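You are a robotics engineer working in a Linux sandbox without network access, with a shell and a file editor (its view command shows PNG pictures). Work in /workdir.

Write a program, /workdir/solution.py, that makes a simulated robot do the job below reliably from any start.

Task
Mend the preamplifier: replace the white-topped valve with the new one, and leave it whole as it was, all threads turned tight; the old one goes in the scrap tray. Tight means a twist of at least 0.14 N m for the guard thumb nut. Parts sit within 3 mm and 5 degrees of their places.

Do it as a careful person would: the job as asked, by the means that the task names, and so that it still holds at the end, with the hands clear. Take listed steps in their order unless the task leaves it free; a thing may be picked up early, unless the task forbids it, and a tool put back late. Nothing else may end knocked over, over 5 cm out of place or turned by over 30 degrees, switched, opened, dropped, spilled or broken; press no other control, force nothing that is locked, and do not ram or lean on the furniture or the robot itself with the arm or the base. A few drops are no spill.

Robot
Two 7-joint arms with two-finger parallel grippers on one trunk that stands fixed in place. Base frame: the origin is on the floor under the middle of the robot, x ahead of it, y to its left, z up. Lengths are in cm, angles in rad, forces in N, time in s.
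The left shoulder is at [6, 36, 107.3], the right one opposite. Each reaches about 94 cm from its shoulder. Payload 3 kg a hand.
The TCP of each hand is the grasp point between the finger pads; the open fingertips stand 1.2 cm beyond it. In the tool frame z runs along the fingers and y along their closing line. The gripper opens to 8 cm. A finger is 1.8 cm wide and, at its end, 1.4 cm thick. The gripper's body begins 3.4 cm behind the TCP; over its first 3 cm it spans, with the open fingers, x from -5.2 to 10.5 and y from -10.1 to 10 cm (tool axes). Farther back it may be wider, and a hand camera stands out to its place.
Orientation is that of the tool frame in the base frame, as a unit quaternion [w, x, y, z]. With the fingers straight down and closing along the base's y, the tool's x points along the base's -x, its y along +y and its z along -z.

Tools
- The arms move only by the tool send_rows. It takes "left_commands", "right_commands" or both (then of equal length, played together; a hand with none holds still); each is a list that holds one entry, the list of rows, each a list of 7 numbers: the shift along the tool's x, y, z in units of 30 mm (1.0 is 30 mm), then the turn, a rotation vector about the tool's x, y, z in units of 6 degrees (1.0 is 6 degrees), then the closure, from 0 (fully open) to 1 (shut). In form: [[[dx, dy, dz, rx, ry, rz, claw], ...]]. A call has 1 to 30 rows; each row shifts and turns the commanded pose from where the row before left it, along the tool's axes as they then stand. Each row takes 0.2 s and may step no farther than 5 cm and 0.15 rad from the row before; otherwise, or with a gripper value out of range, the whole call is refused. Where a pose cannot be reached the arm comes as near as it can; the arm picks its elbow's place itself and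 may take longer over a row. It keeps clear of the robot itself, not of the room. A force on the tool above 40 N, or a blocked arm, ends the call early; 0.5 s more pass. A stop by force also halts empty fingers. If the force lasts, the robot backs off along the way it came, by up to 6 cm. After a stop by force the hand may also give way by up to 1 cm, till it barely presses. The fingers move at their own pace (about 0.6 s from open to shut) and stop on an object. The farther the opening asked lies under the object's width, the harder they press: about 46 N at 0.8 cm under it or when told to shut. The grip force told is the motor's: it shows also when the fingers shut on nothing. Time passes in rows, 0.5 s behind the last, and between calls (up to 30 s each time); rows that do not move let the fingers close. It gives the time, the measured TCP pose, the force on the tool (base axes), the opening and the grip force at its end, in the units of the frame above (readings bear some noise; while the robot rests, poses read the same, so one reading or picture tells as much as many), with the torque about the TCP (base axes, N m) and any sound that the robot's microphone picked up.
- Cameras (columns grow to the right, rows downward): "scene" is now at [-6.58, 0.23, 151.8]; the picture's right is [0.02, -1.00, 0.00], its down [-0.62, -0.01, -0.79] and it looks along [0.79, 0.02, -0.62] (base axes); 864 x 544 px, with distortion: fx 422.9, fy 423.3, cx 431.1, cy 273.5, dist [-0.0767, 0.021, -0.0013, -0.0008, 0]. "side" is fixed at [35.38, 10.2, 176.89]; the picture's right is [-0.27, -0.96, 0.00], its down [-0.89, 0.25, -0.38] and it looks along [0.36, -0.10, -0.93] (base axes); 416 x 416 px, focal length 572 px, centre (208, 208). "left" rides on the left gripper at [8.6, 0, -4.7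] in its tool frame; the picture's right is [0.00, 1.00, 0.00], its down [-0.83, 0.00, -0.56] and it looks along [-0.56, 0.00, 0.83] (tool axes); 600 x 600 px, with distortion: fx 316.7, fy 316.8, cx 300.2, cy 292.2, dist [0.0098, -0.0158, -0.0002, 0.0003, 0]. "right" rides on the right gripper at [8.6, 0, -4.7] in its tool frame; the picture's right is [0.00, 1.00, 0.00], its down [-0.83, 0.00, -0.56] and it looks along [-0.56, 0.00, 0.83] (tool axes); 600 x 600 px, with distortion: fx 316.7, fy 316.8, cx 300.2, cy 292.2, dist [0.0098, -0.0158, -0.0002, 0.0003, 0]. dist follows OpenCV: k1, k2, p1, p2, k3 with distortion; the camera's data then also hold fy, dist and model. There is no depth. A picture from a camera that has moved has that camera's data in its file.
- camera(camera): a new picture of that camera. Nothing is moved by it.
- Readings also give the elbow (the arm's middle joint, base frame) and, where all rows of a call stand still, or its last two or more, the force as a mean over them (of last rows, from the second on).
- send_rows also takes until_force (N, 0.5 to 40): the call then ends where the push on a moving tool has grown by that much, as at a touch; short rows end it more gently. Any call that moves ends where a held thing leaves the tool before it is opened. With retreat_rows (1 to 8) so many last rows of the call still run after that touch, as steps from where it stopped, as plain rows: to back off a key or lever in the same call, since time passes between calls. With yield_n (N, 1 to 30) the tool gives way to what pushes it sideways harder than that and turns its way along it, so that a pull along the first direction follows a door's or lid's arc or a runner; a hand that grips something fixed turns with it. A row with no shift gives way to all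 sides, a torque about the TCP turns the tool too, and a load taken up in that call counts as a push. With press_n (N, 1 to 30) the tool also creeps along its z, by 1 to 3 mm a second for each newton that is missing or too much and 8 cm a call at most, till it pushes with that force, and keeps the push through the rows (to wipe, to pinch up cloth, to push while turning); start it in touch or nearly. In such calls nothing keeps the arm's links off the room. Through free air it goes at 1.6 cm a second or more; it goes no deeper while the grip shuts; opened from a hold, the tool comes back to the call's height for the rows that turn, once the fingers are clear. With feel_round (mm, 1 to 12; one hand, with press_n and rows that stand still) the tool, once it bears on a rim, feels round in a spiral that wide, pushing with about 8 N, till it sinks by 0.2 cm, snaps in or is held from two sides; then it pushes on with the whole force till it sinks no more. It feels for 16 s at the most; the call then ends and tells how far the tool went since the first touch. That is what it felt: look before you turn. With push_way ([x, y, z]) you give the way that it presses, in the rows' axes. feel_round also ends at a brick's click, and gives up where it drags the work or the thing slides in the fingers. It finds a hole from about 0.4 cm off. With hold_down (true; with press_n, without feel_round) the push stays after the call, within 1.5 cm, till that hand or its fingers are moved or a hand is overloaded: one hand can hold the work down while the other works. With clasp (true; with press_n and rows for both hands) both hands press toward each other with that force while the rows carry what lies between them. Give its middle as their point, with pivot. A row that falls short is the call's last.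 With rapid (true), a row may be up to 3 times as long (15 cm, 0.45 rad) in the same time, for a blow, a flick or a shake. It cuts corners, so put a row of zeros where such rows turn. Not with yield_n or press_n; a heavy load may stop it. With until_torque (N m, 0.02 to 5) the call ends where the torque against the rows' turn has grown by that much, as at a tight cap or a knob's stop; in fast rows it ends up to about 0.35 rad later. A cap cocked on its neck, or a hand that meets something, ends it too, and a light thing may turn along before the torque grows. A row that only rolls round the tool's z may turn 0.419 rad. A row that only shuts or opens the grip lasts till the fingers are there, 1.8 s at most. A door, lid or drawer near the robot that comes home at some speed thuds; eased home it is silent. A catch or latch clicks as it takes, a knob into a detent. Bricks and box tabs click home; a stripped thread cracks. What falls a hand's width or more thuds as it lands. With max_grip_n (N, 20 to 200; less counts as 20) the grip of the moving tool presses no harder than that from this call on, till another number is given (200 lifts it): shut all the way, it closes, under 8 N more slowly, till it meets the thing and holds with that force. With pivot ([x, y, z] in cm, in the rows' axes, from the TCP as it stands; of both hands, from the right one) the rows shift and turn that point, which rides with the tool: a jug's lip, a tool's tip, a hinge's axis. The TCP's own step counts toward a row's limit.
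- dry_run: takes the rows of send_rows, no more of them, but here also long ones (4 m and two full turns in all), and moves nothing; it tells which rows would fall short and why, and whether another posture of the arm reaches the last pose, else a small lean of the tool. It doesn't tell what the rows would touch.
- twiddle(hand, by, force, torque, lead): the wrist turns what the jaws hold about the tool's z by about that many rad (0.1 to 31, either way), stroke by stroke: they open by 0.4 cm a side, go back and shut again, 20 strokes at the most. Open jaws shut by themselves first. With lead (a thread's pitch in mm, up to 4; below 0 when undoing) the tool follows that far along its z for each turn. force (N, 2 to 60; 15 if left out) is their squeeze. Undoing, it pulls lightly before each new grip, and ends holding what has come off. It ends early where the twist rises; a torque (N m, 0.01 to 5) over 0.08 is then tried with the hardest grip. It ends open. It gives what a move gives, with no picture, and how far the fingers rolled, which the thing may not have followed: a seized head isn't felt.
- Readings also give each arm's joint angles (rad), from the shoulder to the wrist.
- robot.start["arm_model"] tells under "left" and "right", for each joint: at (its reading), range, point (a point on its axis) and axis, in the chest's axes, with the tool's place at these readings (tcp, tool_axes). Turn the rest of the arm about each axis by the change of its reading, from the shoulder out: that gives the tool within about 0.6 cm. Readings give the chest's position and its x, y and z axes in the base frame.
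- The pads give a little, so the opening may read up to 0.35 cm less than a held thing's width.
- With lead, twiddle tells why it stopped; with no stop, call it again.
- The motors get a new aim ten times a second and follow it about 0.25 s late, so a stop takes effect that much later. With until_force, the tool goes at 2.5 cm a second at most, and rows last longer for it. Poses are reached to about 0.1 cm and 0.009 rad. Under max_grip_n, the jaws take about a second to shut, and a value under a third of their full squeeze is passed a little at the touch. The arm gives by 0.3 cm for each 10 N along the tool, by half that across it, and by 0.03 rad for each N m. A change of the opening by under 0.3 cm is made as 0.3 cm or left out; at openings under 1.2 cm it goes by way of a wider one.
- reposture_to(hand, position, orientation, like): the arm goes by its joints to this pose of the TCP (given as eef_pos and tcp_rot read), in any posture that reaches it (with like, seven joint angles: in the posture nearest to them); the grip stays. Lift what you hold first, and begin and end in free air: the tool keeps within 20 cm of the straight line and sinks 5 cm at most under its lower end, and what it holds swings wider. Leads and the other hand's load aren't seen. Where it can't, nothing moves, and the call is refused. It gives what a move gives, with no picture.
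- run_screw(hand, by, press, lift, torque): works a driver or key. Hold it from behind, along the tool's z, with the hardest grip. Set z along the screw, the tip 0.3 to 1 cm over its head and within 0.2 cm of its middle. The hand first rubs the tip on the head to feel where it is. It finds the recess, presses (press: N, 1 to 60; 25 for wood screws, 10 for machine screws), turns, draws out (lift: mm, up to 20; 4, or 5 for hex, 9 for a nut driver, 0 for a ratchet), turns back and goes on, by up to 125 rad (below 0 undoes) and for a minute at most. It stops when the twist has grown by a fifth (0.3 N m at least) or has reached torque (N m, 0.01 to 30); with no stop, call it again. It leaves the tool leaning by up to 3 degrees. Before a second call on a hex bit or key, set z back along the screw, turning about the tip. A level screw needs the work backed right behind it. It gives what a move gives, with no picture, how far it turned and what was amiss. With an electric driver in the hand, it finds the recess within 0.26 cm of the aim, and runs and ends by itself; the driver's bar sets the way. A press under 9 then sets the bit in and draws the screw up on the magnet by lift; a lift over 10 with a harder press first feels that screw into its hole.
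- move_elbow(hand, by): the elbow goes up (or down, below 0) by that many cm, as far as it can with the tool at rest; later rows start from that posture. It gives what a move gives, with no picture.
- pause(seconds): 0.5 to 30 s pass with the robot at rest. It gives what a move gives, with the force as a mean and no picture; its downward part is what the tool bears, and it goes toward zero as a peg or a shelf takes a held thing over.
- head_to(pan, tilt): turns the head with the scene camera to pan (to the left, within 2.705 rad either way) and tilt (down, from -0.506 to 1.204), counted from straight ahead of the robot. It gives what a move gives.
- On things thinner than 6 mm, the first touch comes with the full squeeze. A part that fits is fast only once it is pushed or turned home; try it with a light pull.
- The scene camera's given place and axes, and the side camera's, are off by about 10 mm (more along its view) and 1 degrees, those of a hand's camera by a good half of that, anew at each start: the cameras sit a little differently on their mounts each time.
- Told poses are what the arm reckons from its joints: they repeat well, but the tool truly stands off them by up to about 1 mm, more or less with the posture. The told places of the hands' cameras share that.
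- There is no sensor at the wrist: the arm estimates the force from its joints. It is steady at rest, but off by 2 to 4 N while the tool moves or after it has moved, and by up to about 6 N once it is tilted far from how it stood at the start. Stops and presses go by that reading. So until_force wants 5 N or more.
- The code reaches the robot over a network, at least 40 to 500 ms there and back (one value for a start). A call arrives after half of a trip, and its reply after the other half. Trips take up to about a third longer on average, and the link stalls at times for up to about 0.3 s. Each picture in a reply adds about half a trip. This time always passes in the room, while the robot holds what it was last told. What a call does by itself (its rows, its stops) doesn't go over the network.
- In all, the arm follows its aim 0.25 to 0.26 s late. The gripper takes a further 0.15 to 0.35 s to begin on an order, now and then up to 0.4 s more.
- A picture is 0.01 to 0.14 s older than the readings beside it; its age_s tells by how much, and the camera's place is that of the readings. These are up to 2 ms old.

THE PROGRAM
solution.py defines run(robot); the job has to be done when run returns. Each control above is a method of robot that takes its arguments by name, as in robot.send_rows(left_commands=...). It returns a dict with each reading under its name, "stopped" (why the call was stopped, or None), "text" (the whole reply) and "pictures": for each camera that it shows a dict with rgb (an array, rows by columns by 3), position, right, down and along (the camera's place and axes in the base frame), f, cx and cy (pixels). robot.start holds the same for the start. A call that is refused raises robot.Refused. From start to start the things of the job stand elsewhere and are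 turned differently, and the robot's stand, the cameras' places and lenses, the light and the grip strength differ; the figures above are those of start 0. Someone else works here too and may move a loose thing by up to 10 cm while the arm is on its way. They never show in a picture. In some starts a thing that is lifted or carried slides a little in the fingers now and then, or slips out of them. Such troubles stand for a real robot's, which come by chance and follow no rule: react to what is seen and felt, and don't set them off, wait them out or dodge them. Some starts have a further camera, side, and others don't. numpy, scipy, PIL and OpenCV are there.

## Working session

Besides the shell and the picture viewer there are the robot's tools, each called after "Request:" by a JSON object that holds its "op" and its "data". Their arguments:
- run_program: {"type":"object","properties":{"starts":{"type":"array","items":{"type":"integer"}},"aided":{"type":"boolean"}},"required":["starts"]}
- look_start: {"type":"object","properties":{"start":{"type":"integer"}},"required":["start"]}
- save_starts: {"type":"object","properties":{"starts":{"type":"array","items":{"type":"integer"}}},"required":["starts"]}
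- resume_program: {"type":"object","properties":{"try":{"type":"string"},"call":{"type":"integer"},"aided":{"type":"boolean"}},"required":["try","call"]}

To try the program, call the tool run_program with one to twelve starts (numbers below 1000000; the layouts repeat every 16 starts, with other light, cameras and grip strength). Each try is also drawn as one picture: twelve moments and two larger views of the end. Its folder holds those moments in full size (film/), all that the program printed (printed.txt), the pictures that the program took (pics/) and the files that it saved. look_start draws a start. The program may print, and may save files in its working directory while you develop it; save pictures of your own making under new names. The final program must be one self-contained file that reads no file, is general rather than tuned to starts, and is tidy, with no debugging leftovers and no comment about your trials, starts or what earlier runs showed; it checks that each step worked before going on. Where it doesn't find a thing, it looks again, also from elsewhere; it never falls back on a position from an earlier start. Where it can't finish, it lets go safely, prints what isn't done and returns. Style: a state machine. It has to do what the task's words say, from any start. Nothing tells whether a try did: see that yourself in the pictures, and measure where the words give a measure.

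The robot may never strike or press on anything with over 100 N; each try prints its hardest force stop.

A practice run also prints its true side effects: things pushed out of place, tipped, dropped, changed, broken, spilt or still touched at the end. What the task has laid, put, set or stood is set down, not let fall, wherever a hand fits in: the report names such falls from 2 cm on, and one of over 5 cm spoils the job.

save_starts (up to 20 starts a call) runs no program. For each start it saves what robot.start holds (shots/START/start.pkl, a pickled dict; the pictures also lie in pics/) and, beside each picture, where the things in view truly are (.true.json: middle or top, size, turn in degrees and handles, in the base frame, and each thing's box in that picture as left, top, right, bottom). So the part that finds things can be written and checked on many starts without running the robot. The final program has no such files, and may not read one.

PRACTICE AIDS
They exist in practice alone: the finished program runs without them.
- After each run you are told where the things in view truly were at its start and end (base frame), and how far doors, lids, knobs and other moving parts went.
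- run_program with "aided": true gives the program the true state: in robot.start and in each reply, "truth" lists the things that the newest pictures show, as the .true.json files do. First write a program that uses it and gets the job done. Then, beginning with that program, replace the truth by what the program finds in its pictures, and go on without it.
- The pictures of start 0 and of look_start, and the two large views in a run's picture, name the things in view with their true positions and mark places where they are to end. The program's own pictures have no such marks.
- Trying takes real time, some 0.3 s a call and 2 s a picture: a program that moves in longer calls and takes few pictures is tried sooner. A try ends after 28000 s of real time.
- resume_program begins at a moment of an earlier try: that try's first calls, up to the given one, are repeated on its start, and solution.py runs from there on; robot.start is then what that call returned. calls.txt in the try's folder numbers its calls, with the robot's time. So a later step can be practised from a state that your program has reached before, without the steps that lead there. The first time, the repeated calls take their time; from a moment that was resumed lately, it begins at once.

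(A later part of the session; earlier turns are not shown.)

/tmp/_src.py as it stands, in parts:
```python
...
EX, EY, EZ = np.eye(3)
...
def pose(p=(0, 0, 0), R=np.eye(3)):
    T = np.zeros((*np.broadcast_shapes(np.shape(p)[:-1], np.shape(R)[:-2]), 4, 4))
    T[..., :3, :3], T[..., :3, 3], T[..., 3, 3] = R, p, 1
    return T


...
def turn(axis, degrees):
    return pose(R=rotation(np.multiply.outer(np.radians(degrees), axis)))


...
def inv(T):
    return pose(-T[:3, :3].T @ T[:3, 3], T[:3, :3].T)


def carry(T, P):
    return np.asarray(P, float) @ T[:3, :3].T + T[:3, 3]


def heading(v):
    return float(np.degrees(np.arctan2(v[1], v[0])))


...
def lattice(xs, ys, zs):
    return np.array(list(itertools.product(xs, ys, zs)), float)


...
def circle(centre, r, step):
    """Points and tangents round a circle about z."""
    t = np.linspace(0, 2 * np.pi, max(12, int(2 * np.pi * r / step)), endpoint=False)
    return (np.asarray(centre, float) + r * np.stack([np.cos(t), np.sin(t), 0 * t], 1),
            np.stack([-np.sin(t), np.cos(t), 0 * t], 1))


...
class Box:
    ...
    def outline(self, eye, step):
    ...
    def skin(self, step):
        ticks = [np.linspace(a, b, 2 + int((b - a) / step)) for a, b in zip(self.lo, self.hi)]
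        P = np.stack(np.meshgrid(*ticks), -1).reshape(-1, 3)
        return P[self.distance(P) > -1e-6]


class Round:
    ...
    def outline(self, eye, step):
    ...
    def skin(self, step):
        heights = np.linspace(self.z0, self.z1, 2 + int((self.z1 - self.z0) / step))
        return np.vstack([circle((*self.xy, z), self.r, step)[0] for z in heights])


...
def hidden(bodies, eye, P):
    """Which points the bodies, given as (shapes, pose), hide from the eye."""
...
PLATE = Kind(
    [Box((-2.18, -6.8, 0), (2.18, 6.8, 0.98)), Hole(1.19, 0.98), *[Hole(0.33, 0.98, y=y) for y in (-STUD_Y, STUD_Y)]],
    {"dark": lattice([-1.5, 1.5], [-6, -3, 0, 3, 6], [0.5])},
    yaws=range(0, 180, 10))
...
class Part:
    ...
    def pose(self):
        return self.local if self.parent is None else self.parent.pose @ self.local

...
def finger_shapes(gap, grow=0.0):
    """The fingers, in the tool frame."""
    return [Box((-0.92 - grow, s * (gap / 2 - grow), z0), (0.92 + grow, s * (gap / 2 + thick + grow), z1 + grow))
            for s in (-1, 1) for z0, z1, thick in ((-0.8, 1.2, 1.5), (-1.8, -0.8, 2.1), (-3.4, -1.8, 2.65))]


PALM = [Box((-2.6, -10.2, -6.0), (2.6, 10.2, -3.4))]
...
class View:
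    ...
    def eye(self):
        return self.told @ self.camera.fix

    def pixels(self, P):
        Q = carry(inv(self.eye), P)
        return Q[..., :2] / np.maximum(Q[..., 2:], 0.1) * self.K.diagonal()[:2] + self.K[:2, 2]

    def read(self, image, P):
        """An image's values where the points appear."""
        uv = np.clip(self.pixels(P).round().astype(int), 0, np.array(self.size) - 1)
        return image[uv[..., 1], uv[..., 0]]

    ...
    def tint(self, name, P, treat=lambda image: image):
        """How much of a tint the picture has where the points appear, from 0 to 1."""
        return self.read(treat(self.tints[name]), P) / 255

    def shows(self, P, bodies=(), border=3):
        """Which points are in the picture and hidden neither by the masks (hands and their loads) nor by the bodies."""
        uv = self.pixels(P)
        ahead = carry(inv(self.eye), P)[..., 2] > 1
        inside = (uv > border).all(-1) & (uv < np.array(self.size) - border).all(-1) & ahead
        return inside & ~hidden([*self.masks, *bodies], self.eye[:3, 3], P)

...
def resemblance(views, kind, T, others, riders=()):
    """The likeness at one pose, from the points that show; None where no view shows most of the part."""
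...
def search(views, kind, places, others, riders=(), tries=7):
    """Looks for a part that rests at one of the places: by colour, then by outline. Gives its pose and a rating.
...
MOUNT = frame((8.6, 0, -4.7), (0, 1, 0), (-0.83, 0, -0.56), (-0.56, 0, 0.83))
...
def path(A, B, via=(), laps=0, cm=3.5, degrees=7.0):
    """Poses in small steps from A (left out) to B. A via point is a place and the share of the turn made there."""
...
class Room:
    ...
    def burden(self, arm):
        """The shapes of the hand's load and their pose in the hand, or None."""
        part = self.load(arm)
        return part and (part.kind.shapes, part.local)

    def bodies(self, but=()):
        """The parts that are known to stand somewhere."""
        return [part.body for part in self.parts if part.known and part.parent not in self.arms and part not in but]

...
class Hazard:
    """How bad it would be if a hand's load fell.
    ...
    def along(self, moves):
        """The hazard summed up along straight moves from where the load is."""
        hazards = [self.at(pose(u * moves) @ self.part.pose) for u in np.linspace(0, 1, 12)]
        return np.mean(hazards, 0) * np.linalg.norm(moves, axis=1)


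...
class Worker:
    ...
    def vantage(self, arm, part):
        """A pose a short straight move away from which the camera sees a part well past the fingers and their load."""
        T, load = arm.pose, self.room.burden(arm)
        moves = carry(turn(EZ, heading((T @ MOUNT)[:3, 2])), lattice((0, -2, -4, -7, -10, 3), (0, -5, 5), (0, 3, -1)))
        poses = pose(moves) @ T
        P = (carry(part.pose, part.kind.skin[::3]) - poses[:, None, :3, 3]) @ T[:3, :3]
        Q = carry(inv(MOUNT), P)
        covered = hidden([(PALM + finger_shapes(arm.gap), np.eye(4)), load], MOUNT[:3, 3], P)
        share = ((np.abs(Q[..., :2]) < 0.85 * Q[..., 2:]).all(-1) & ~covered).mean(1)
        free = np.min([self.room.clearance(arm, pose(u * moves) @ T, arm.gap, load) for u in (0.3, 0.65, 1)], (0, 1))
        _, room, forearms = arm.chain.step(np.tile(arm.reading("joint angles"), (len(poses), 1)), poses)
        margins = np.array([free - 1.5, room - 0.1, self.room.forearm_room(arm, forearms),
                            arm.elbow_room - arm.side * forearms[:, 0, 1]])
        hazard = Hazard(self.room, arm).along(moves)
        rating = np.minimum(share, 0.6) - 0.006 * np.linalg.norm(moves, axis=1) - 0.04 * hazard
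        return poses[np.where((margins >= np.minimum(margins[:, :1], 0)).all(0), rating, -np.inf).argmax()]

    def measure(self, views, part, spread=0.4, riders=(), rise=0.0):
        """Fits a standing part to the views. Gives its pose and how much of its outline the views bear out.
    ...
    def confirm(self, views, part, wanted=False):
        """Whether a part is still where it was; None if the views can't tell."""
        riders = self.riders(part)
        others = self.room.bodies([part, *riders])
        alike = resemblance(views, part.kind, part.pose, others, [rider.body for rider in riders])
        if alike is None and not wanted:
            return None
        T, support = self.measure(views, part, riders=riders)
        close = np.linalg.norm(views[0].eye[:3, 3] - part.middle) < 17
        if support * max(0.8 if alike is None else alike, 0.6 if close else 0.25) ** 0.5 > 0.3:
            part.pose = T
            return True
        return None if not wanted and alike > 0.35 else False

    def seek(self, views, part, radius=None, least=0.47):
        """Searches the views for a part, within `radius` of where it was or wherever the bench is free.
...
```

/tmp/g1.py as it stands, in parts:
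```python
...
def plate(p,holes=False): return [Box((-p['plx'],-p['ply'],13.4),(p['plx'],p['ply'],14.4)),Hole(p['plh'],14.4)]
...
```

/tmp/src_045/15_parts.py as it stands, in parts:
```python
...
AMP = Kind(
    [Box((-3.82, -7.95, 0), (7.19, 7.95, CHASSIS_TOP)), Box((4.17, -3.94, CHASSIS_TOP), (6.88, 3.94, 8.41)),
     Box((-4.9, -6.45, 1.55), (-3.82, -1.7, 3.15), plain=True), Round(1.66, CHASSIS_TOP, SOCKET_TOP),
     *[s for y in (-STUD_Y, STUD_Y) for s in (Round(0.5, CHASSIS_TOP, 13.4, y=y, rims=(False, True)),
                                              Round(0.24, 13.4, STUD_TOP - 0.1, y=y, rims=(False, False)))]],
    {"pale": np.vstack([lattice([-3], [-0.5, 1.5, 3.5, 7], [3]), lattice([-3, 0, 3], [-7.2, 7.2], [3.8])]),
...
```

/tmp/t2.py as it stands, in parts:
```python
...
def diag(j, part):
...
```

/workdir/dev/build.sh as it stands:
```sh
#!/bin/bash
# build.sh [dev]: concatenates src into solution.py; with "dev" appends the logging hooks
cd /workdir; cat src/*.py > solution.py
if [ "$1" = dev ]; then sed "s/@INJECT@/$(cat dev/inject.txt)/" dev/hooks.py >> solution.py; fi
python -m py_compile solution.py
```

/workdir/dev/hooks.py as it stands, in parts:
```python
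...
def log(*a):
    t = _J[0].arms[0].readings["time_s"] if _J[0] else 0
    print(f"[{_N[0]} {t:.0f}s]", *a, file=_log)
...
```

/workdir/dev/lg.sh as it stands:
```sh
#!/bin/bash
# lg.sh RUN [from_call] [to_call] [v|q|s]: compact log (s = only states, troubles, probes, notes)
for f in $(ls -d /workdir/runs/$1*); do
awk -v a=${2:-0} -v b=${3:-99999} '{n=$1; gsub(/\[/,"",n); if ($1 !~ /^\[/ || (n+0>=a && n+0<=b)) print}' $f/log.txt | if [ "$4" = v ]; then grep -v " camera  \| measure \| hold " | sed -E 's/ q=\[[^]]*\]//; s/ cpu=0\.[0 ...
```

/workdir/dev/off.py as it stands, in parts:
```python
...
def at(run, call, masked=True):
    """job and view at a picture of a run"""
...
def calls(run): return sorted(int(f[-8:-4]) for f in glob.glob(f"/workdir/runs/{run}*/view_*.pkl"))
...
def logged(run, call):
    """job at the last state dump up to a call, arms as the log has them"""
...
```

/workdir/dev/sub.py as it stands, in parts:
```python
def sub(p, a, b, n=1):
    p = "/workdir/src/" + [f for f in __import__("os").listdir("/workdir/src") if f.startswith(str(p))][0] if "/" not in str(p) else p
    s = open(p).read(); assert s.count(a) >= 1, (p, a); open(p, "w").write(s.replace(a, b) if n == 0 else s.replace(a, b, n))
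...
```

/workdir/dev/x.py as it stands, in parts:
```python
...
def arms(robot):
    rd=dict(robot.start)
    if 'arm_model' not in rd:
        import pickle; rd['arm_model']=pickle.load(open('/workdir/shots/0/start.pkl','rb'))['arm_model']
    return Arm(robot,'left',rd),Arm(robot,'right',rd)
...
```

```bash
cd /workdir && cat > /tmp/h3.py <<'EOF'
exec(open("/workdir/dev/off.py").read())
import re
for d in sorted(glob.glob("/workdir/runs/052_*")):
    run=os.path.basename(d); st=None
    for l in open(d+"/log.txt"):
        m=re.search(r"STATE (\w+)",l)
        if m: st=m[1]
        m=re.match(r"\[(\d+) .*vantage preamp",l)
        if m and st=="FIT_PLATE":
            j=logged(run,int(m[1])); self=j; arm=j.arms[0] if j.plate.parent is j.arms[0] else j.arms[1]; part=j.amp
            T, ld = arm.pose, self.room.burden(arm)
            moves = carry(turn(EZ, heading((T @ MOUNT)[:3, 2])), lattice((0, -2, -4, -7, -10, 3), (0, -5, 5), (0, 3, -1)))
            poses = pose(moves) @ T
            P = (carry(part.pose, part.kind.skin[::3]) - poses[:, None, :3, 3]) @ T[:3, :3]
            Q = carry(inv(MOUNT), P)
            covered = hidden([(PALM + finger_shapes(arm.gap), np.eye(4)), ld], MOUNT[:3, 3], P)
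            share = ((np.abs(Q[..., :2]) < 0.85 * Q[..., 2:]).all(-1) & ~covered).mean(1)
            hz=Hazard(self.room, arm).along(moves)
            r=np.minimum(share, 0.6) - 0.006 * np.linalg.norm(moves, axis=1) - 0.04 * hz
            k=r.argmax()
            _,_,v=at(run,int(m[1])+2); 
            D=arm.pose@inv(v.hand); v.told=D@v.told; v.hand=arm.pose; v.masks=[(PALM + finger_shapes(arm.gap, 0.15), arm.pose), j.plate.body]
            Po,uv,n,g=outline(v,[j.amp.body],j.room.bodies([j.amp]))
            J=np.column_stack([g[:,0],g[:,1],np.cross(Po-j.amp.pose[:3,3],g)[:,2]])
            sd=np.sqrt(np.diag(np.linalg.inv(J.T@J/10)))*[1,1,57.3] if len(J)>3 else None
            print(run, round(heading(-T[:3,0])), "share0 %.2f best %.2f"%(share[0],share[k]), moves[k], "hz %.2f"%hz[k], "at %.2f"%Hazard(self.room,arm).at(j.plate.pose[None])[0], len(Po), sd)
            if run.endswith("140"):
                im=np.zeros((600,600,3),np.uint8)
                for u,w in uv.astype(int): cv2.circle(im,(int(u),int(w)),2,(0,255,0),-1)
                for u,w in v.pixels(carry(j.plate.pose,PLATE.skin)).astype(int): cv2.circle(im,(int(u),int(w)),1,(0,0,255),-1)
                cv2.imwrite("/tmp/h3.png",im)
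EOF
OMP_NUM_THREADS=1 python /tmp/h3.py; grep -h "sink guard plate" runs/04[1-3]_*/log.txt runs/052_*/log.txt | cut -c1-100 | awk '{$1="";$2="";print}' | head -50; grep -h -B3 "sink guard plate" runs/04[1-3]_*/log.txt runs/052_*/log.txt | grep -c "felt round"
```

```text
052_start138 -89 share0 0.32 best 0.57 [ 5.03 -2.94  0.  ] hz 1.57 at 0.34 254 [0.02 0.01 0.17]
052_start139 -90 share0 0.34 best 0.55 [-0.02 -3.    3.  ] hz 1.35 at 0.29 253 [0.02 0.02 0.17]
052_start140 -89 share0 0.36 best 0.58 [ 5.05 -2.91  0.  ] hz 1.59 at 0.36 228 [0.02 0.01 0.18]
052_start141 -90 share0 0.35 best 0.59 [ 5.02 -2.97  0.  ] hz 1.62 at 0.32 280 [0.02 0.02 0.2 ]
052_start142 -89 share0 0.34 best 0.58 [ 5.02 -2.96  0.  ] hz 1.56 at 0.36 116 [0.04 0.02 0.36]
052_start143 -89 share0 0.34 best 0.60 [ 5.05 -2.91 -1.  ] hz 1.49 at 0.36 252 [0.02 0.02 0.19]
052_start144 -90 share0 0.35 best 0.57 [-0.02 -3.    3.  ] hz 1.72 at 0.37 273 [0.02 0.02 0.18]
052_start145 -90 share0 0.34 best 0.57 [ 5.   -2.99  0.  ] hz 1.51 at 0.33 247 [0.02 0.01 0.17]
052_start146 -89 share0 0.34 best 0.59 [ 5.05 -2.92  0.  ] hz 1.53 at 0.35 274 [0.02 0.01 0.17]
052_start147 -90 share0 0.35 best 0.59 [ 5.01 -2.99  0.  ] hz 1.43 at 0.36 260 [0.02 0.02 0.18]
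052_start148 -90 share0 0.34 best 0.55 [-0.02 -3.    3.  ] hz 1.78 at 0.39 274 [0.02 0.02 0.2 ]
052_start149 -90 share0 0.35 best 0.55 [-0.02 -3.    3.  ] hz 1.62 at 0.36 284 [0.02 0.02 0.18]
  sink guard plate True off=[ 0.08 -0.01 -0.01] yaw=-0.15
  sink guard plate False off=[-0. 0.08 1.02] yaw=1.33
  sink guard plate True off=[-0.07 0.02 -0.1 ] yaw=0.97
  sink guard plate True off=[ 0.03 -0.07 -0.01] yaw=-0.34
  sink guard plate True off=[ 0.01 0. -0.02] yaw=-0.19
  sink guard plate True off=[-0.06 0.07 -0.01] yaw=-1.05
  sink guard plate True off=[-0.05 -0.08 0.04] yaw=-0.07
  sink guard plate True off=[-0. 0. 0.05] yaw=0.32
  sink guard plate True off=[-0.08 -0.06 -0.01] yaw=-0.04
  sink guard plate True off=[0.03 0.03 0.01] yaw=-0.37
  sink guard plate True off=[ 0.05 -0.02 -0.03] yaw=-0.03
  sink guard plate True off=[ 0.03 -0.06 -0.01] yaw=-0.12
  sink guard plate True off=[ 0.03 -0.02 -0.05] yaw=0.00
  sink guard plate True off=[-0.02 -0.07 -0.03] yaw=-0.11
  sink guard plate True off=[-0. 0.01 -0.01] yaw=-0.12
  sink guard plate True off=[ 0.04 -0.09 -0.03] yaw=-0.23
  sink guard plate True off=[ 0.02 0.03 -0. ] yaw=-0.16
  sink guard plate True off=[0.08 0.02 0. ] yaw=-0.05
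  sink guard plate True off=[ 0.02 -0.04 -0.04] yaw=-0.46
  sink guard plate True off=[ 0.01 -0.02 0.03] yaw=-0.01
  sink guard plate True off=[ 0.01 -0.05 -0.05] yaw=0.02
  sink guard plate True off=[-0.03 -0.11 -0. ] yaw=-0.36
  sink guard plate True off=[0.02 0. 0.05] yaw=-0.25
  sink guard plate True off=[ 0.02 0.04 -0.04] yaw=0.05
  sink guard plate True off=[ 0. -0.05 -0.01] yaw=-0.04
  sink guard plate True off=[ 0.07 -0.08 -0.03] yaw=-0.01
  sink guard plate True off=[0. 0. 0.] yaw=-0.08
  sink guard plate True off=[ 0.03 -0.06 -0.02] yaw=-0.16
  sink guard plate True off=[ 0.02 -0.06 0.35] yaw=-0.00
  sink guard plate True off=[ 0.07 -0.05 -0.03] yaw=0.07
  sink guard plate True off=[-0.01 0.08 0.03] yaw=-0.20
  sink guard plate True off=[ 0.05 -0.02 -0.04] yaw=-0.50
  sink guard plate True off=[ 0. -0.02 0.02] yaw=0.06
  sink guard plate True off=[-0.05 -0.08 0. ] yaw=0.09
  sink guard plate True off=[0.05 0. 0.03] yaw=-0.00
5
```

```bash
cd /workdir && cat src/15_parts.py; cat > /tmp/h4.py <<'EOF'
exec(open("/workdir/dev/off.py").read())
j,arm,v=at("052_start147",52)
riders=j.riders(j.amp); others=j.room.bodies([j.amp,*riders])
print(resemblance([v],AMP,j.amp.pose,others,[r.body for r in riders]), np.linalg.norm(v.eye[:3,3]-j.amp.middle))
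for t,P in AMP.tints.items(): print(t, v.tint(t,carry(j.amp.pose,P)).round(1))
EOF
OMP_NUM_THREADS=1 python /tmp/h4.py; grep -l "FIT_VALVE: not where it was: the holder" runs/04[1-3]_*/log.txt runs/052_*/log.txt
```

```text
# ---------------------------------------------------------------- the parts


class Kind:
    """One sort of part: its shapes, points inside it by their tint, how it rests on the bench, and its likely yaws.

    A part that is propped up on something tells as `level` what it is when it lies flat.
    """

    def __init__(self, shapes, tints, rest=np.eye(4), yaws=(0,), level=None):
        self.shapes, self.tints, self.rest, self.yaws = shapes, tints, rest, yaws
        self.level, self.propped = level or self, level is not None
        self.skin = skin(shapes, 0.7)
        self.middle = np.vstack(list(tints.values())).mean(0)
        self.round = len(yaws) == 1

    def tilted(self, axis, angles):
        """The kinds for this one, propped up by these angles about a level axis."""
        rests = [resting(turn(axis, angle) @ self.rest, self.skin) for angle in angles]
        return [Kind(self.shapes, self.tints, rest, range(0, 360, 15), self) for rest in rests]

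    def nearest_likeness(self, T, before):
        """The turn about its own axis that leaves a part at T looking the same and brings it nearest to `before`."""
        period = 1 if self.round else self.yaws.stop if self.yaws.start == 0 else 360
        if before is None or period == 360:
            return np.eye(4)
        return turn(EZ, period * round(heading((inv(T) @ before)[:3, 0]) / period))

    def border(self, T):
        """Points on the bench just outside the part's footprint."""
        P = carry(T, self.skin)
        hull = cv2.convexHull(P[:, :2].astype(np.float32))[:, 0]
        rim = np.vstack([np.linspace(a, b, 12) for a, b in zip(hull, np.roll(hull, -1, 0))])
        run = np.cumsum(np.linalg.norm(np.diff(rim, axis=0, prepend=rim[:1]), axis=1))
        rim = rim[np.searchsorted(run, np.linspace(0, run[-1], 20, endpoint=False))]
        out = unit(np.roll(rim, -1, 0) - np.roll(rim, 1, 0))[:, ::-1] * (1, -1)
        return np.column_stack([rim + 1.1 * out, np.full(len(rim), P[:, 2].min())])


STUD_Y, STUD_TOP, SOCKET_TOP, CHASSIS_TOP = 5.6, 15.5, 6.05, 4.45
AMP = Kind(
    [Box((-3.82, -7.95, 0), (7.19, 7.95, CHASSIS_TOP)), Box((4.17, -3.94, CHASSIS_TOP), (6.88, 3.94, 8.41)),
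     Box((-4.9, -6.45, 1.55), (-3.82, -1.7, 3.15), plain=True), Round(1.66, CHASSIS_TOP, SOCKET_TOP),
     *[s for y in (-STUD_Y, STUD_Y) for s in (Round(0.5, CHASSIS_TOP, 13.4, y=y, rims=(False, True)),
                                              Round(0.24, 13.4, STUD_TOP - 0.1, y=y, rims=(False, False)))]],
    {"pale": np.vstack([lattice([-3], [-0.5, 1.5, 3.5, 7], [3]), lattice([-3, 0, 3], [-7.2, 7.2], [3.8])]),
     "grey": lattice([5.5], [-3, 0, 3], [7.5])},
    yaws=range(-30, 31, 6))
NUT = Kind(
    [Round(0.65, 0, 0.39, plain=True), Round(1.05, 0.39, 1.51), Hole(0.25, 1.51)],
    {"brass": lattice([-0.55, 0.55], [-0.55, 0.55], [0.6, 1.1])})
LYING_NUT = Kind(
    [Round(0.62, 0, 0.39, rims=(True, False)), Round(1.03, 0.39, 1.51), Hole(0.25, 1.51), Hole(0.25, 0, facing=-1)],
    NUT.tints, shift(z=1.05) @ turn(EY, 90) @ shift(z=-0.85), range(0, 360, 30))
UPTURNED_NUT = Kind(LYING_NUT.shapes, NUT.tints, shift(z=1.51) @ turn(EY, 180))
PLATE = Kind(
    [Box((-2.18, -6.8, 0), (2.18, 6.8, 0.98)), Hole(1.19, 0.98), *[Hole(0.33, 0.98, y=y) for y in (-STUD_Y, STUD_Y)]],
    {"dark": lattice([-1.5, 1.5], [-6, -3, 0, 3, 6], [0.5])},
    yaws=range(0, 180, 10))
SHIELD = Kind(
    [Round(1.92, 0, 8.55), Round(1.8, 8.55, 8.65, plain=True), Hole(1.03, 8.65)],
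    {"grey": circle((0, 0, 8.65), 1.4, 0.7)[0], "dim": lattice([-0.25, 0.25], [-0.25, 0.25], [8.65])})
LYING_SHIELD = Kind(
    [*SHIELD.shapes, Hole(1.68, 0, facing=-1)],
    {"grey": lattice([-0.9, 0.9], [-0.9, 0.9], [0.8, 3, 5.5, 7.8])},
    shift(z=1.92) @ turn(EY, 90) @ shift(z=-4.3), range(0, 360, 15))
VALVE = Kind(
    [Round(0.38, 0, 1.4, rims=(False, False)), Round(0.92, 0.4, 1.4, rims=(False, False)), Round(1.53, 1.4, 3.38),
     Round(1.39, 3.38, 7.0, rims=(False, False)), Dome(1.39, 7.0, 1.2)],
    {"black": lattice([-0.7, 0.7], [-0.7, 0.7], [1.9, 2.8]),
     "grey": lattice([-0.4, 0.4], [-0.4, 0.4], [1, 4.2, 5.6, 7])},
    shift(z=1.55) @ turn(EY, 92.4) @ shift(z=-4.1), range(0, 360, 15))
HOLDER = Kind(
    [Box((-2.5, -2.5, 0), (2.5, 2.5, 2.0)), Hole(1.04, 2.0)],
    {"shade": lattice([-0.3, 0.3], [-0.3, 0.3], [2]), "wood": circle((0, 0, 2), 1.85, 0.9)[0]},
    yaws=range(0, 90, 15))
IN_HOLDER = shift(z=0.6)
FULL_HOLDER = Kind(
    HOLDER.shapes,
    {"grey": lattice([-0.5, 0.5], [-0.5, 0.5], [4.5, 6, 7.5])},
    yaws=HOLDER.yaws)
TRAY_INSIDE, TRAY_RIM = np.array([5.7, 3.2, 0.4]), 2.4
TRAY = Kind(
    [Box((-6.17, -3.6, 0), (6.17, 3.6, 2.2))],
    {"red": lattice([-5.2, -2, 2, 5.2], [-2.7, 0, 2.7], [1.2])},
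    yaws=range(0, 180, 12))
TUMBLED = {NUT: [LYING_NUT, UPTURNED_NUT], SHIELD: [LYING_SHIELD]}
PROPPED = {PLATE: PLATE.tilted(EX, (11, 28, 48)) + PLATE.tilted(EY, (22, 55)),
           VALVE: VALVE.tilted(EY, (-45, -20, 20, 45)), SHIELD: LYING_SHIELD.tilted(EY, (-45, -20, 20, 45))}


class Part:
    """A thing of the job. It rides on its parent (another part or a hand) or stands on the bench by itself."""

    def __init__(self, name, kind, parent=None, local=None, scrap=False):
        self.name, self.kind, self.parent, self.local, self.scrap = name, kind, parent, local, scrap
        self.seat, self.lost, self.dropped, self.pull = local, parent is None, False, EZ
        self.kinds = (kind, *TUMBLED.get(kind, ()))

    @property
    def base(self):
        """The lowest of the parts that it rides on, or itself."""
        return self.parent.base if isinstance(self.parent, Part) else self

    @property
    def placed(self):
        """Whether it has been seen anywhere yet."""
        return self.base.local is not None

    @property
    def known(self):
        return not self.base.lost

    @property
    def pose(self):
        return self.local if self.parent is None else self.parent.pose @ self.local

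    @pose.setter
    def pose(self, T):
        self.local = T if self.parent is None else inv(self.parent.pose) @ T

    @property
    def body(self):
        return self.kind.shapes, self.pose

    @property
    def middle(self):
        return carry(self.pose, self.kind.middle)

    def attach(self, parent, T=None):
        T = self.pose if T is None else T
        self.parent, self.lost, self.dropped = parent, False, False
        self.pose = T


def finger_shapes(gap, grow=0.0):
    """The fingers, in the tool frame."""
    return [Box((-0.92 - grow, s * (gap / 2 - grow), z0), (0.92 + grow, s * (gap / 2 + thick + grow), z1 + grow))
            for s in (-1, 1) for z0, z1, thick in ((-0.8, 1.2, 1.5), (-1.8, -0.8, 2.1), (-3.4, -1.8, 2.65))]


PALM = [Box((-2.6, -10.2, -6.0), (2.6, 10.2, -3.4))]
HAND = [*PALM, Box((-3.2, -10.3, -10.5), (3.2, 10.3, -6.0)), Box((-5.4, -1.8, -10.0), (-2.0, 1.8, -5.6)),
        Box((6.8, -1.6, -7.0), (10.6, 1.6, -3.2)), Box((3.0, -1.0, -12.0), (9.0, 1.0, -6.5)),
        Round(4.6, -14.0, -10.0), Round(5.6, -26.0, -14.0)]
HAND_SKIN = skin(HAND, 2.0)


0.17609765474817377 21.12084298239056
pale [0.5 0.4 0.2 0.  0.7 0.1 0.  0.1 0.  0. ]
grey [1.  1.  0.2]
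runs/041_start106/log.txt
```

```bash
cd /workdir && cat dev/sub.py && python - <<'EOF'
exec(open("dev/sub.py").read())
sub(50,'''        """Whether a part is still where it was; None if the views can't tell."""
        riders = self.riders(part)
        others = self.room.bodies([part, *riders])
        alike = resemblance(views, part.kind, part.pose, others, [rider.body for rider in riders])
        if alike is None and not wanted:
            return None
        T, support = self.measure(views, part, riders=riders)
        close = np.linalg.norm(views[0].eye[:3, 3] - part.middle) < 17
        if support * max(0.8 if alike is None else alike, 0.6 if close else 0.25) ** 0.5 > 0.3:
''','''        """Whether a part is still where it was; None if the views can't tell.

        Where it looks large, its outline counts for more than its colour.
        """
        riders = self.riders(part)
        others = self.room.bodies([part, *riders])
        alike = resemblance(views, part.kind, part.pose, others, [rider.body for rider in riders])
        shown = max(view.shows(carry(part.pose, part.kind.skin)).mean() for view in views)
        if alike is None and not (wanted and shown > 0.22):
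            return None
        T, support = self.measure(views, part, riders=riders)
        large = part.kind is AMP or np.linalg.norm(views[0].eye[:3, 3] - part.middle) < 17
        if support * max(0.8 if alike is None else alike, 0.6 if large else 0.25) ** 0.5 > 0.3:
''')
sub(50,'''        hazard = Hazard(self.room, arm).along(moves)
        rating = np.minimum(share, 0.6) - 0.006 * np.linalg.norm(moves, axis=1) - 0.04 * hazard
''','''        hazard, enough = Hazard(self.room, arm).along(moves), 0.3 if part.kind is AMP else 0.6
        rating = np.minimum(share, enough) - 0.006 * np.linalg.norm(moves, axis=1) - 0.04 * hazard
''')
EOF
cat > /tmp/h5.py <<'EOF'
exec(open("/workdir/dev/off.py").read())
import re, collections
# share shown of the wanted part in every review of the last batch
S=collections.defaultdict(list)
for d in sorted(glob.glob("/workdir/runs/052_*"))[:12]:
    run=os.path.basename(d); L=open(d+"/log.txt").read().split("\n")
    for c in calls(run):
        if c<30: continue
        ls=[l for l in L if l.startswith(f"[{c} ")]
        names={m[1] for l in ls for m in [re.search(r"measure (.*) sup",l)] if m}
        if not names: continue
        j,arm,v=at(run,c)
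        for p in j.room.parts:
            if p.name in names and p.placed and p.parent is None:
                S[p.name].append((round(v.shows(carry(p.pose,p.kind.skin)).mean(),2),run[-3:],c))
for k,v in S.items(): print(k,len(v),sorted(v)[:12])
EOF
OMP_NUM_THREADS=1 timeout 550 python /tmp/h5.py
```

```text
def sub(p, a, b, n=1):
    p = "/workdir/src/" + [f for f in __import__("os").listdir("/workdir/src") if f.startswith(str(p))][0] if "/" not in str(p) else p
    s = open(p).read(); assert s.count(a) >= 1, (p, a); open(p, "w").write(s.replace(a, b) if n == 0 else s.replace(a, b, n))
def span(p, a, b, new):
    p = "/workdir/src/" + [f for f in __import__("os").listdir("/workdir/src") if f.startswith(str(p))][0] if "/" not in str(p) else p
    s = open(p).read(); i = s.index(a); k = s.index(b, i) if b else len(s); open(p, "w").write(s[:i] + new + s[k:])
preamplifier 188 [(np.float64(0.47), '142', 224), (np.float64(0.52), '140', 226), (np.float64(0.52), '145', 230), (np.float64(0.53), '139', 321), (np.float64(0.53), '147', 189), (np.float64(0.54), '138', 241), (np.float64(0.57), '143', 272), (np.float64(0.58), '138', 185), (np.float64(0.59), '140', 173), (np.float64(0.6), '144', 178), (np.float64(0.6), '144', 238), (np.float64(0.6), '145', 174)]
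new valve 44 [(np.float64(0.0), '139', 62), (np.float64(0.0), '139', 90), (np.float64(0.0), '143', 79), (np.float64(0.0), '146', 82), (np.float64(0.93), '143', 86), (np.float64(0.95), '143', 59), (np.float64(0.98), '138', 41), (np.float64(0.98), '145', 42), (np.float64(0.99), '141', 41), (np.float64(1.0), '138', 38), (np.float64(1.0), '138', 54), (np.float64(1.0), '138', 57)]
holder 185 [(np.float64(0.0), '139', 228), (np.float64(0.03), '143', 68), (np.float64(0.08), '139', 51), (np.float64(0.14), '146', 71), (np.float64(0.19), '139', 79), (np.float64(0.19), '139', 104), (np.float64(0.4), '147', 52), (np.float64(0.6), '140', 52), (np.float64(0.6), '147', 67), (np.float64(0.64), '140', 205), (np.float64(0.64), '143', 97), (np.float64(0.64), '148', 51)]
left nut 126 [(np.float64(0.0), '139', 228), (np.float64(0.0), '140', 238), (np.float64(0.0), '140', 243), (np.float64(0.62), '138', 127), (np.float64(0.73), '144', 176), (np.float64(0.77), '138', 183), (np.float64(0.8), '141', 165), (np.float64(0.87), '149', 186), (np.float64(0.92), '139', 163), (np.float64(0.93), '144', 183), (np.float64(0.95), '139', 309), (np.float64(0.95), '145', 218)]
guard plate 44 [(np.float64(0.0), '139', 228), (np.float64(0.76), '144', 172), (np.float64(0.77), '138', 185), (np.float64(0.78), '149', 142), (np.float64(0.79), '146', 220), (np.float64(0.86), '149', 182), (np.float64(0.88), '148', 171), (np.float64(0.92), '138', 187), (np.float64(0.93), '149', 211), (np.float64(0.94), '144', 202), (np.float64(0.95), '143', 174), (np.float64(0.95), '144', 136)]
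scrap tray 54 [(np.float64(0.0), '140', 387), (np.float64(0.13), '140', 403), (np.float64(0.15), '140', 283), (np.float64(0.15), '140', 307), (np.float64(0.16), '140', 295), (np.float64(0.17), '140', 271), (np.float64(0.17), '140', 331), (np.float64(0.17), '140', 379), (np.float64(0.19), '140', 391), (np.float64(0.2), '140', 259), (np.float64(0.32), '140', 238), (np.float64(0.32), '147', 268)]
right nut 58 [(np.float64(0.68), '145', 155), (np.float64(0.8), '141', 196), (np.float64(0.87), '139', 186), (np.float64(0.87), '141', 158), (np.float64(0.88), '143', 201), (np.float64(0.9), '147', 205), (np.float64(0.93), '145', 161), (np.float64(1.0), '138', 170), (np.float64(1.0), '138', 176), (np.float64(1.0), '138', 251), (np.float64(1.0), '138', 253), (np.float64(1.0), '139', 228)]
shield 73 [(np.float64(0.0), '139', 228), (np.float64(0.73), '138', 181), (np.float64(0.78), '146', 249), (np.float64(0.83), '140', 173), (np.float64(0.88), '142', 197), (np.float64(0.9), '142', 168), (np.float64(0.91), '146', 218), (np.float64(0.92), '142', 170), (np.float64(0.92), '143', 241), (np.float64(0.92), '147', 216), (np.float64(0.93), '144', 180), (np.float64(0.93), '148', 202)]
```

```bash
cd /workdir && cat src/00_head.py src/10_geometry.py; sed -n 1,99p src/30_arm.py; sed -n 272,300p src/60_job.py
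```

```text
"""Mends the preamplifier: swaps its white-topped valve for the new one and puts shield and guard back on.

The hand cameras find the parts by colour and outline, and everything else on the bench as a cloud of points.
`Job` is the state machine; each state checks its step by sight or by touch, and after any trouble the hands are
freed, the bench is looked over again and the state is taken up anew.
"""
import itertools
from collections import Counter
from contextlib import suppress
from enum import Enum
from functools import reduce
from typing import NamedTuple

import cv2
import numpy as np
from scipy.ndimage import binary_opening, map_coordinates
from scipy.sparse import coo_matrix
from scipy.sparse.csgraph import connected_components
from scipy.spatial import KDTree
from scipy.spatial.transform import Rotation

# ---------------------------------------------------------------- geometry (cm; poses are 4 x 4)

EX, EY, EZ = np.eye(3)


def unit(v):
    return v / np.maximum(np.linalg.norm(v, axis=-1, keepdims=True), 1e-12)


def pose(p=(0, 0, 0), R=np.eye(3)):
    T = np.zeros((*np.broadcast_shapes(np.shape(p)[:-1], np.shape(R)[:-2]), 4, 4))
    T[..., :3, :3], T[..., :3, 3], T[..., 3, 3] = R, p, 1
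    return T


def rotation(v):
    """The matrices for rotation vectors."""
    return Rotation.from_rotvec(np.reshape(v, (-1, 3))).as_matrix().reshape(*np.shape(v), 3)


def frame(p, x, y, z):
    """The pose with these axes, squared up."""
    u, _, v = np.linalg.svd(np.array([x, y, z], float).T)
    return pose(p, u @ v)


def shift(x=0.0, y=0.0, z=0.0):
    return pose((x, y, z))


def turn(axis, degrees):
    return pose(R=rotation(np.multiply.outer(np.radians(degrees), axis)))


def twist(v):
    """The pose for six numbers: a shift and a rotation vector."""
    return pose(v[..., :3], rotation(v[..., 3:]))


def rotvec(R):
    return Rotation.from_matrix(R[:3, :3]).as_rotvec()


def inv(T):
    return pose(-T[:3, :3].T @ T[:3, 3], T[:3, :3].T)


def carry(T, P):
    return np.asarray(P, float) @ T[:3, :3].T + T[:3, 3]


def heading(v):
    return float(np.degrees(np.arctan2(v[1], v[0])))


def wrap(degrees):
    return (degrees + 180.0) % 360.0 - 180.0


def between(a, b):
    """The angle between two directions, in degrees."""
    return float(np.degrees(np.arccos(np.clip(unit(a) @ unit(b), -1, 1))))


def apart(A, B):
    """How far two poses differ: (cm, degrees)."""
    D = inv(A) @ B
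    return float(np.linalg.norm(D[:3, 3])), float(np.degrees(np.linalg.norm(rotvec(D))))


def raised(T, dz):
    return shift(z=dz) @ T


def resting(T, P):
    """The pose raised or lowered till the lowest of the points that it carries is at height 0."""
    return raised(T, -carry(T, P)[:, 2].min())


def lattice(xs, ys, zs):
    return np.array(list(itertools.product(xs, ys, zs)), float)


def stroke(a, b, step):
    """Points and tangents along a straight edge."""
    a, b = np.asarray(a, float), np.asarray(b, float)
    n = max(2, int(np.linalg.norm(b - a) / step))
    return a + np.outer((np.arange(n) + 0.5) / n, b - a), np.tile(unit(b - a), (n, 1))


def circle(centre, r, step):
    """Points and tangents round a circle about z."""
    t = np.linspace(0, 2 * np.pi, max(12, int(2 * np.pi * r / step)), endpoint=False)
    return (np.asarray(centre, float) + r * np.stack([np.cos(t), np.sin(t), 0 * t], 1),
            np.stack([-np.sin(t), np.cos(t), 0 * t], 1))


def outside(*excess):
    """The signed distance from a solid, given how far points lie beyond its faces along axes square to each other."""
    return np.sqrt(sum(np.maximum(e, 0) ** 2 for e in excess)) + np.minimum(reduce(np.maximum, excess), 0)


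class Box:
    """A block between two corners. Its edges count as outline unless it is plain."""

    def __init__(self, lo, hi, plain=False):
        self.lo, self.hi = np.minimum(lo, hi).astype(float), np.maximum(lo, hi).astype(float)
        self.plain = plain

    def outline(self, eye, step):
        edges, ends = [], (self.lo, self.hi)
        for k in range(0 if self.plain else 3):
            i, j = (k + 1) % 3, (k + 2) % 3
            for si, sj in itertools.product((0, 1), repeat=2):
                if (eye[i] - ends[si][i]) * (si - 0.5) > 0 or (eye[j] - ends[sj][j]) * (sj - 0.5) > 0:
                    a, b = self.lo.copy(), self.hi.copy()
                    a[i] = b[i] = ends[si][i]
                    a[j] = b[j] = ends[sj][j]
                    edges.append(stroke(a, b, step))
        return edges

    def hides(self, eye, P):
        d = P - eye
        d = np.where(np.abs(d) < 1e-9, 1e-9, d)
        t0, t1 = (self.lo + 0.03 - eye) / d, (self.hi - 0.03 - eye) / d
        return np.maximum(np.minimum(t0, t1).max(-1), 0) < np.minimum(np.maximum(t0, t1).min(-1), 1)

    def distance(self, P):
        return outside(*(np.maximum(self.lo[k] - P[..., k], P[..., k] - self.hi[k]) for k in range(3)))

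    def skin(self, step):
        ticks = [np.linspace(a, b, 2 + int((b - a) / step)) for a, b in zip(self.lo, self.hi)]
        P = np.stack(np.meshgrid(*ticks), -1).reshape(-1, 3)
        return P[self.distance(P) > -1e-6]


class Round:
    """An upright cylinder from z0 to z1; `rims` tells which of its two rims show as edges."""

    def __init__(self, r, z0, z1, y=0.0, rims=(True, True), plain=False):
        self.r, self.z0, self.z1, self.xy, self.rims, self.plain = r, z0, z1, np.array([0, y], float), rims, plain

    def outline(self, eye, step):
        if self.plain:
            return []
        edges = [circle((*self.xy, z), self.r, step) for z, shown in zip((self.z0, self.z1), self.rims) if shown]
        off = eye[:2] - self.xy
        for side in (-1, 1) if self.r < np.linalg.norm(off) else ():
            t = np.arctan2(off[1], off[0]) + side * np.arccos(self.r / np.linalg.norm(off))
            foot = self.xy + self.r * np.array([np.cos(t), np.sin(t)])
            edges.append(stroke((*foot, self.z0), (*foot, self.z1), step))
        return edges

    def hides(self, eye, P):
        d, off = P - eye, eye[:2] - self.xy
        a, b = np.maximum((d[..., :2] ** 2).sum(-1), 1e-9), d[..., :2] @ off
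        disc = b * b - a * (off @ off - (self.r - 0.03) ** 2)
        root = np.sqrt(np.maximum(disc, 0))
        dz = np.where(np.abs(d[..., 2]) < 1e-9, 1e-9, d[..., 2])
        t0, t1 = (self.z0 + 0.02 - eye[2]) / dz, (self.z1 - 0.02 - eye[2]) / dz
        enter = np.maximum(np.maximum((-b - root) / a, np.minimum(t0, t1)), 0)
        return (disc > 0) & (enter < np.minimum(np.minimum((-b + root) / a, np.maximum(t0, t1)), 1))

    def distance(self, P):
        return outside(np.sqrt(P[..., 0] ** 2 + (P[..., 1] - self.xy[1]) ** 2) - self.r,
                       np.maximum(self.z0 - P[..., 2], P[..., 2] - self.z1))

    def skin(self, step):
        heights = np.linspace(self.z0, self.z1, 2 + int((self.z1 - self.z0) / step))
        return np.vstack([circle((*self.xy, z), self.r, step)[0] for z in heights])


class Dome:
    """The upper half of a ball of radius r about a point z up the axis, flattened to a height."""

    def __init__(self, r, z, height):
        self.centre, self.size = z * EZ, np.array([r, r, height])

    def outline(self, eye, step):
        e = (eye - self.centre) / self.size
        across = unit(np.cross(e, EZ + 1e-6 * EX))
        F = frame(e / (e @ e), across, np.cross(unit(e), across), unit(e))
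        P, D = circle((0, 0, 0), np.sqrt(max(1 - 1 / (e @ e), 0)), step / self.size[0])
        upper = carry(F, P)[:, 2] > 0
        return [(self.centre + carry(F, P[upper]) * self.size, unit(D[upper] @ F[:3, :3].T * self.size))]

    def hides(self, eye, P):
        e, d = (eye - self.centre) / self.size, (P - eye) / self.size
        nearest = e + d * np.clip(-(d @ e) / (d * d).sum(-1), 0, 1)[..., None]
        return np.linalg.norm(nearest, axis=-1) < 0.97

    def distance(self, P):
        return (np.linalg.norm((P - self.centre) / self.size, axis=-1) - 1) * self.size[2]

    def skin(self, step):
        rings = [circle((0, 0, np.sin(a)), np.cos(a), step)[0] for a in (0.5, 1.0, 1.4)]
        return self.centre + np.vstack(rings) * self.size


class Hole:
    """The mouth of a hole in a face that looks up (+1) or down (-1); it is outline only."""

    def __init__(self, r, z, x=0.0, y=0.0, facing=1):
        self.r, self.centre, self.facing = r, np.array([x, y, z], float), facing

    def outline(self, eye, step):
        seen = self.facing * unit(eye - self.centre)[2] > 0.2
        return [circle(self.centre, self.r, step / 3)] if seen else []


def solids(shapes):
    return [s for s in shapes if not isinstance(s, Hole)]


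def skin(shapes, step):
    return np.vstack([s.skin(step) for s in solids(shapes)])


def hidden(bodies, eye, P):
    """Which points the bodies, given as (shapes, pose), hide from the eye."""
    gone = np.zeros(P.shape[:-1], bool)
    for shapes, T in bodies:
        local_eye, local = carry(inv(T), eye), carry(inv(T), P)
        for s in solids(shapes):
            gone |= s.hides(local_eye, local)
    return gone


def distance(bodies, P):
    """How far each point is from the nearest of the bodies."""
    least = np.full(P.shape[:-1], 99.0)
    for shapes, T in bodies:
        local = carry(inv(T), P)
        for s in solids(shapes):
            least = np.minimum(least, s.distance(local))
    return least


# ---------------------------------------------------------------- the arms

DOWN = pose(R=np.diag([-1.0, 1.0, -1.0]))
MOUNT = frame((8.6, 0, -4.7), (0, 1, 0), (-0.83, 0, -0.56), (-0.56, 0, 0.83))
TOUCH = 6.0


class Trouble(Exception):
    """A step did not work out."""


def swing(A, B):
    """The turn from A to B, split into a tilt of the tool's axis and a spin about it."""
    a, b = A[:3, 2], B[..., :3, 2]
    tilt = unit(np.cross(a, b)) * np.arccos(np.clip(b @ a, -1, 1))[..., None]
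    tipped = rotation(tilt) @ A[:3, :3]
    return tilt, np.arctan2(*[(B[..., :3, 0] * tipped[..., k]).sum(-1) for k in (1, 0)])


def path(A, B, via=(), laps=0, cm=3.5, degrees=7.0):
    """Poses in small steps from A (left out) to B. A via point is a place and the share of the turn made there."""
    tilt, spin = swing(A, B)
    spin += 2 * np.pi * laps
    angle, legs = np.degrees(np.hypot(np.linalg.norm(tilt), spin)), []
    for (p, s), (q, t) in itertools.pairwise([(A[:3, 3], 0), *via, (B[:3, 3], 1)]):
        n = int(max(1, np.ceil(np.linalg.norm(q - p) / cm), np.ceil((t - s) * angle / degrees)))
        u = np.r_[np.arange(1, n + 1) / n, 1][:, None]
        share = s + (t - s) * u
        legs.append(pose(p + (q - p) * u, rotation(share * tilt) @ A[:3, :3] @ rotation(share * spin * EZ)))
    return legs


class Chain:
    """The kinematics of one arm, from the robot's own model of it; it works on many postures at once."""

    def __init__(self, model, chest):
        self.rest = np.array(model["at"])
        self.low, self.high = np.array(model["range"]).T
        self.points, self.axes = carry(chest, model["point"]), unit(np.array(model["axis"]) @ chest[:3, :3].T)
        self.tool = chest @ frame(model["tcp"], *model["tool_axes"])
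        bent = np.tile(self.rest, (100, 1))
        bent[:, 3] = np.linspace(self.low[3], self.high[3], 100)
        self.low[3] = bent[np.linalg.norm(self.forward(bent)[1][:, 5] - self.points[0], axis=1).argmax(), 3] + 0.1

    def spin_range(self, q):
        """How far the last joint lets the tool spin about its axis from a posture, either way."""
        return np.sort((np.array([self.low[6], self.high[6]]) - q[6]) * np.sign(self.axes[6] @ self.tool[:3, 2]))

    def forward(self, q):
        """The tool's pose, and a point and the direction of each joint's axis."""
        turns, R, t = rotation(self.axes * (q - self.rest)[..., None]), np.eye(3), 0.0
        points, axes = np.empty((*q.shape, 3)), np.empty((*q.shape, 3))
        for k in range(7):
            points[:, k], axes[:, k] = R @ self.points[k] + t, R @ self.axes[k]
            R = R @ turns[:, k]
            t = points[:, k] - R @ self.points[k]
        return pose(t, R) @ self.tool, points, axes

    @staticmethod
    def jacobian(T, points, axes):
        return np.concatenate([np.cross(axes, T[:, None, :3, 3] - points) / 30, axes], 2)

    def step(self, q, goals):
        """The postures near q at the goals, their room (rad) to the joints' ends, and points from elbow to wrist."""
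        for _ in range(4):
            T, points, axes = self.forward(q)
            miss = np.hstack([(goals[:, :3, 3] - T[:, :3, 3]) / 30,
                              np.cross(T[:, :3, :3], goals[:, :3, :3], axis=1).sum(2) / 2])
            if np.abs(miss).max() < 2e-3:
                break
            J = self.jacobian(T, points, axes)
            change = (J @ np.linalg.solve(J.swapaxes(1, 2) @ J + 1e-4 * np.eye(6), miss[..., None]))[..., 0]
            q = np.clip(q + change / np.maximum(1, np.abs(change).max(1, keepdims=True) / 0.6), self.low, self.high)
        room = np.where(np.abs(miss).max(1) < 0.01, np.minimum(q - self.low, self.high - q).min(1), -1.0)
        return q, room, np.linspace(points[:, 3], points[:, 5], 4, axis=1)

    def elbow_up(self, q):
        """The postures with the tool where it is and the elbow as high as it goes."""
        goals = self.forward(q)[0]
        for _ in range(8):
            T, points, axes = self.forward(q)
            idle = np.linalg.svd(self.jacobian(T, points, axes))[0][..., -1]
            rise = (idle[:, :3] * np.cross(axes[:, :3], points[:, 3:4] - points[:, :3])[..., 2]).sum(1, keepdims=True)
            q = self.step(q + idle * np.clip(rise / 8, -0.4, 0.4), goals)[0]
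        return q


class Arm:
    """One arm with its hand and camera."""

    def __init__(self, robot, name, readings):
        self.robot, self.name, self.readings, self.camera = robot, name, readings, Camera()
        self.chain = Chain(readings["arm_model"][name], frame(readings["chest position"], *readings["chest axes"]))
        self.shoulder, self.side = self.chain.points[0], 1 if name == "left" else -1
        self.elbow_room = abs(self.shoulder[1]) + 9
        self.home = pose(self.shoulder + (42, 0, 11)) @ DOWN
        self.home_joints = self.trace(path(self.chain.tool, self.home)[0], self.chain.rest)[0]
        self.claw = 0.0 if self.gap > 7.8 else 1.0


    def set_aside(self, part):
        self.park(part, [(self.tray.middle, 15), (self.holder.middle, 9)])

    def hand_over(self, valve, grip):
        """Passes a valve from one hand to the other: one holds its top and the other its base."""
        giver, taker = valve.parent, self.other(valve.parent)
        upper = taker if grip is VALVE_BY_TOP else giver
        valve.pose = giver.pose @ inv(self.grips[valve].pose) if grip is VALVE_BY_TOP else valve.pose
        if grip is VALVE_BY_BASE:
            valve.local = valve.local @ turn(EZ, heading(inv(valve.local)[:3, 0]))
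        places = lattice(np.arange(-14, 7, 3), np.arange(-32, 13, 4), (4, 6, 9, 12, 18, 24)) + self.amp.pose[:3, 3]
        meetings = np.concatenate([pose(places) @ turn(EY, -lean) @ turn(EX, -tilt * upper.side)
                                   for lean in (0, 25) for tilt in (35, 50)]) @ turn(EZ, 90 * upper.side)
        rating = -6 * Hazard(self.room, giver).at(meetings) - (meetings[:, 2, 3] - self.room.height) / 16
        rating[gaps([(VALVE.shapes, np.eye(4))], meetings, self.room.obstacles(giver, self.arms))[0] < 3] = -np.inf
        for arm, T, gap in ((giver, inv(valve.local) @ shift(z=-6), grip.opening), (giver, inv(valve.local), giver.gap),
                            (taker, grip.pose @ shift(z=-7), grip.opening), (taker, grip.pose, grip.opening)):
            usable = rating > -np.inf
            if usable.any():
                rating[usable] += self.room.ease(arm, meetings[usable] @ T, gap, 0, [valve, *self.arms]) / 2
        if rating.max() == -np.inf:
            raise Trouble("the hands can't meet")
        self.travel(giver, meetings[rating.argmax()] @ inv(valve.local))
        taker.jaws(grip.opening)
        self.travel(taker, valve.pose @ grip.pose @ shift(z=-7), alone=False)
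        self.look(giver)
        taker.settle(valve.pose @ grip.pose @ shift(z=-7))
        self.way_out = taker, taker.pose[:3, 3]
```

```bash
cd /workdir && ./dev/lg.sh 052_start139 228 300 s | cut -c1-160 | head -50
```

```text
[228 804s] STATE FIT_VALVE
[231 810s] stripe? cam yaw 0 None
[233 814s] stripe? cam yaw 75 None
[235 819s] stripe? cam yaw -75 None
[237 823s] stripe? cam yaw -134 None
[239 827s] stripe? cam yaw 145 None
[242 852s] stripe? cam yaw 35 None
[244 856s] stripe? cam yaw -40 None
[244 856s] stripe False 
[262 887s] felt round [-0.17, -0.08, -1.03]
[262 887s] sink new valve True off=[-0.19 -0.09 -0.01] yaw=-0.04
[263 887s] let go new valve [65.84 31.99 80.56] [66.02 32.08 80.57]
[266 890s] STATE FIT_VALVE
[268 896s] stripe? cam yaw 0 58.9 facing 0.51
[270 899s] stripe? cam yaw 59 52.6 facing 0.99
[270 899s] stripe True 
[283 920s] sink new valve True off=[0.01 0.02 0.12] yaw=0.24
[284 923s] NOTE heard: snap
[284 923s] let go new valve [60.92 15.08 84.55] [60.92 15.09 84.57]
[286 926s] STATE FIT_SHIELD
```

```bash
cd /workdir && ./dev/build.sh dev && cat > /tmp/h6.py <<'EOF'
exec(open("/workdir/dev/off.py").read())
for run,call in (("052_start139",51),("052_start143",68),("052_start147",52),("052_start140",226),("052_start138",38)):
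    j,arm,v=at(run,call)
    print(run, j.confirm([v],j.holder,True), j.confirm([v],j.amp,True), j.confirm([v],j.amp))
j=logged("052_start140",224); print(j.vantage(j.arms[0],j.amp)[:3,3]-j.arms[0].pose[:3,3])
j=logged("052_start147",50); print(j.vantage(j.arms[0],j.holder)[:3,3]-j.arms[0].pose[:3,3])
EOF
OMP_NUM_THREADS=1 python /tmp/h6.py
```

```text
052_start139 None True True
052_start143 None True True
052_start147 True True True
052_start140 None True None
052_start138 True None None
[0. 0. 0.]
[-6.4   0.11 -1.  ]
```

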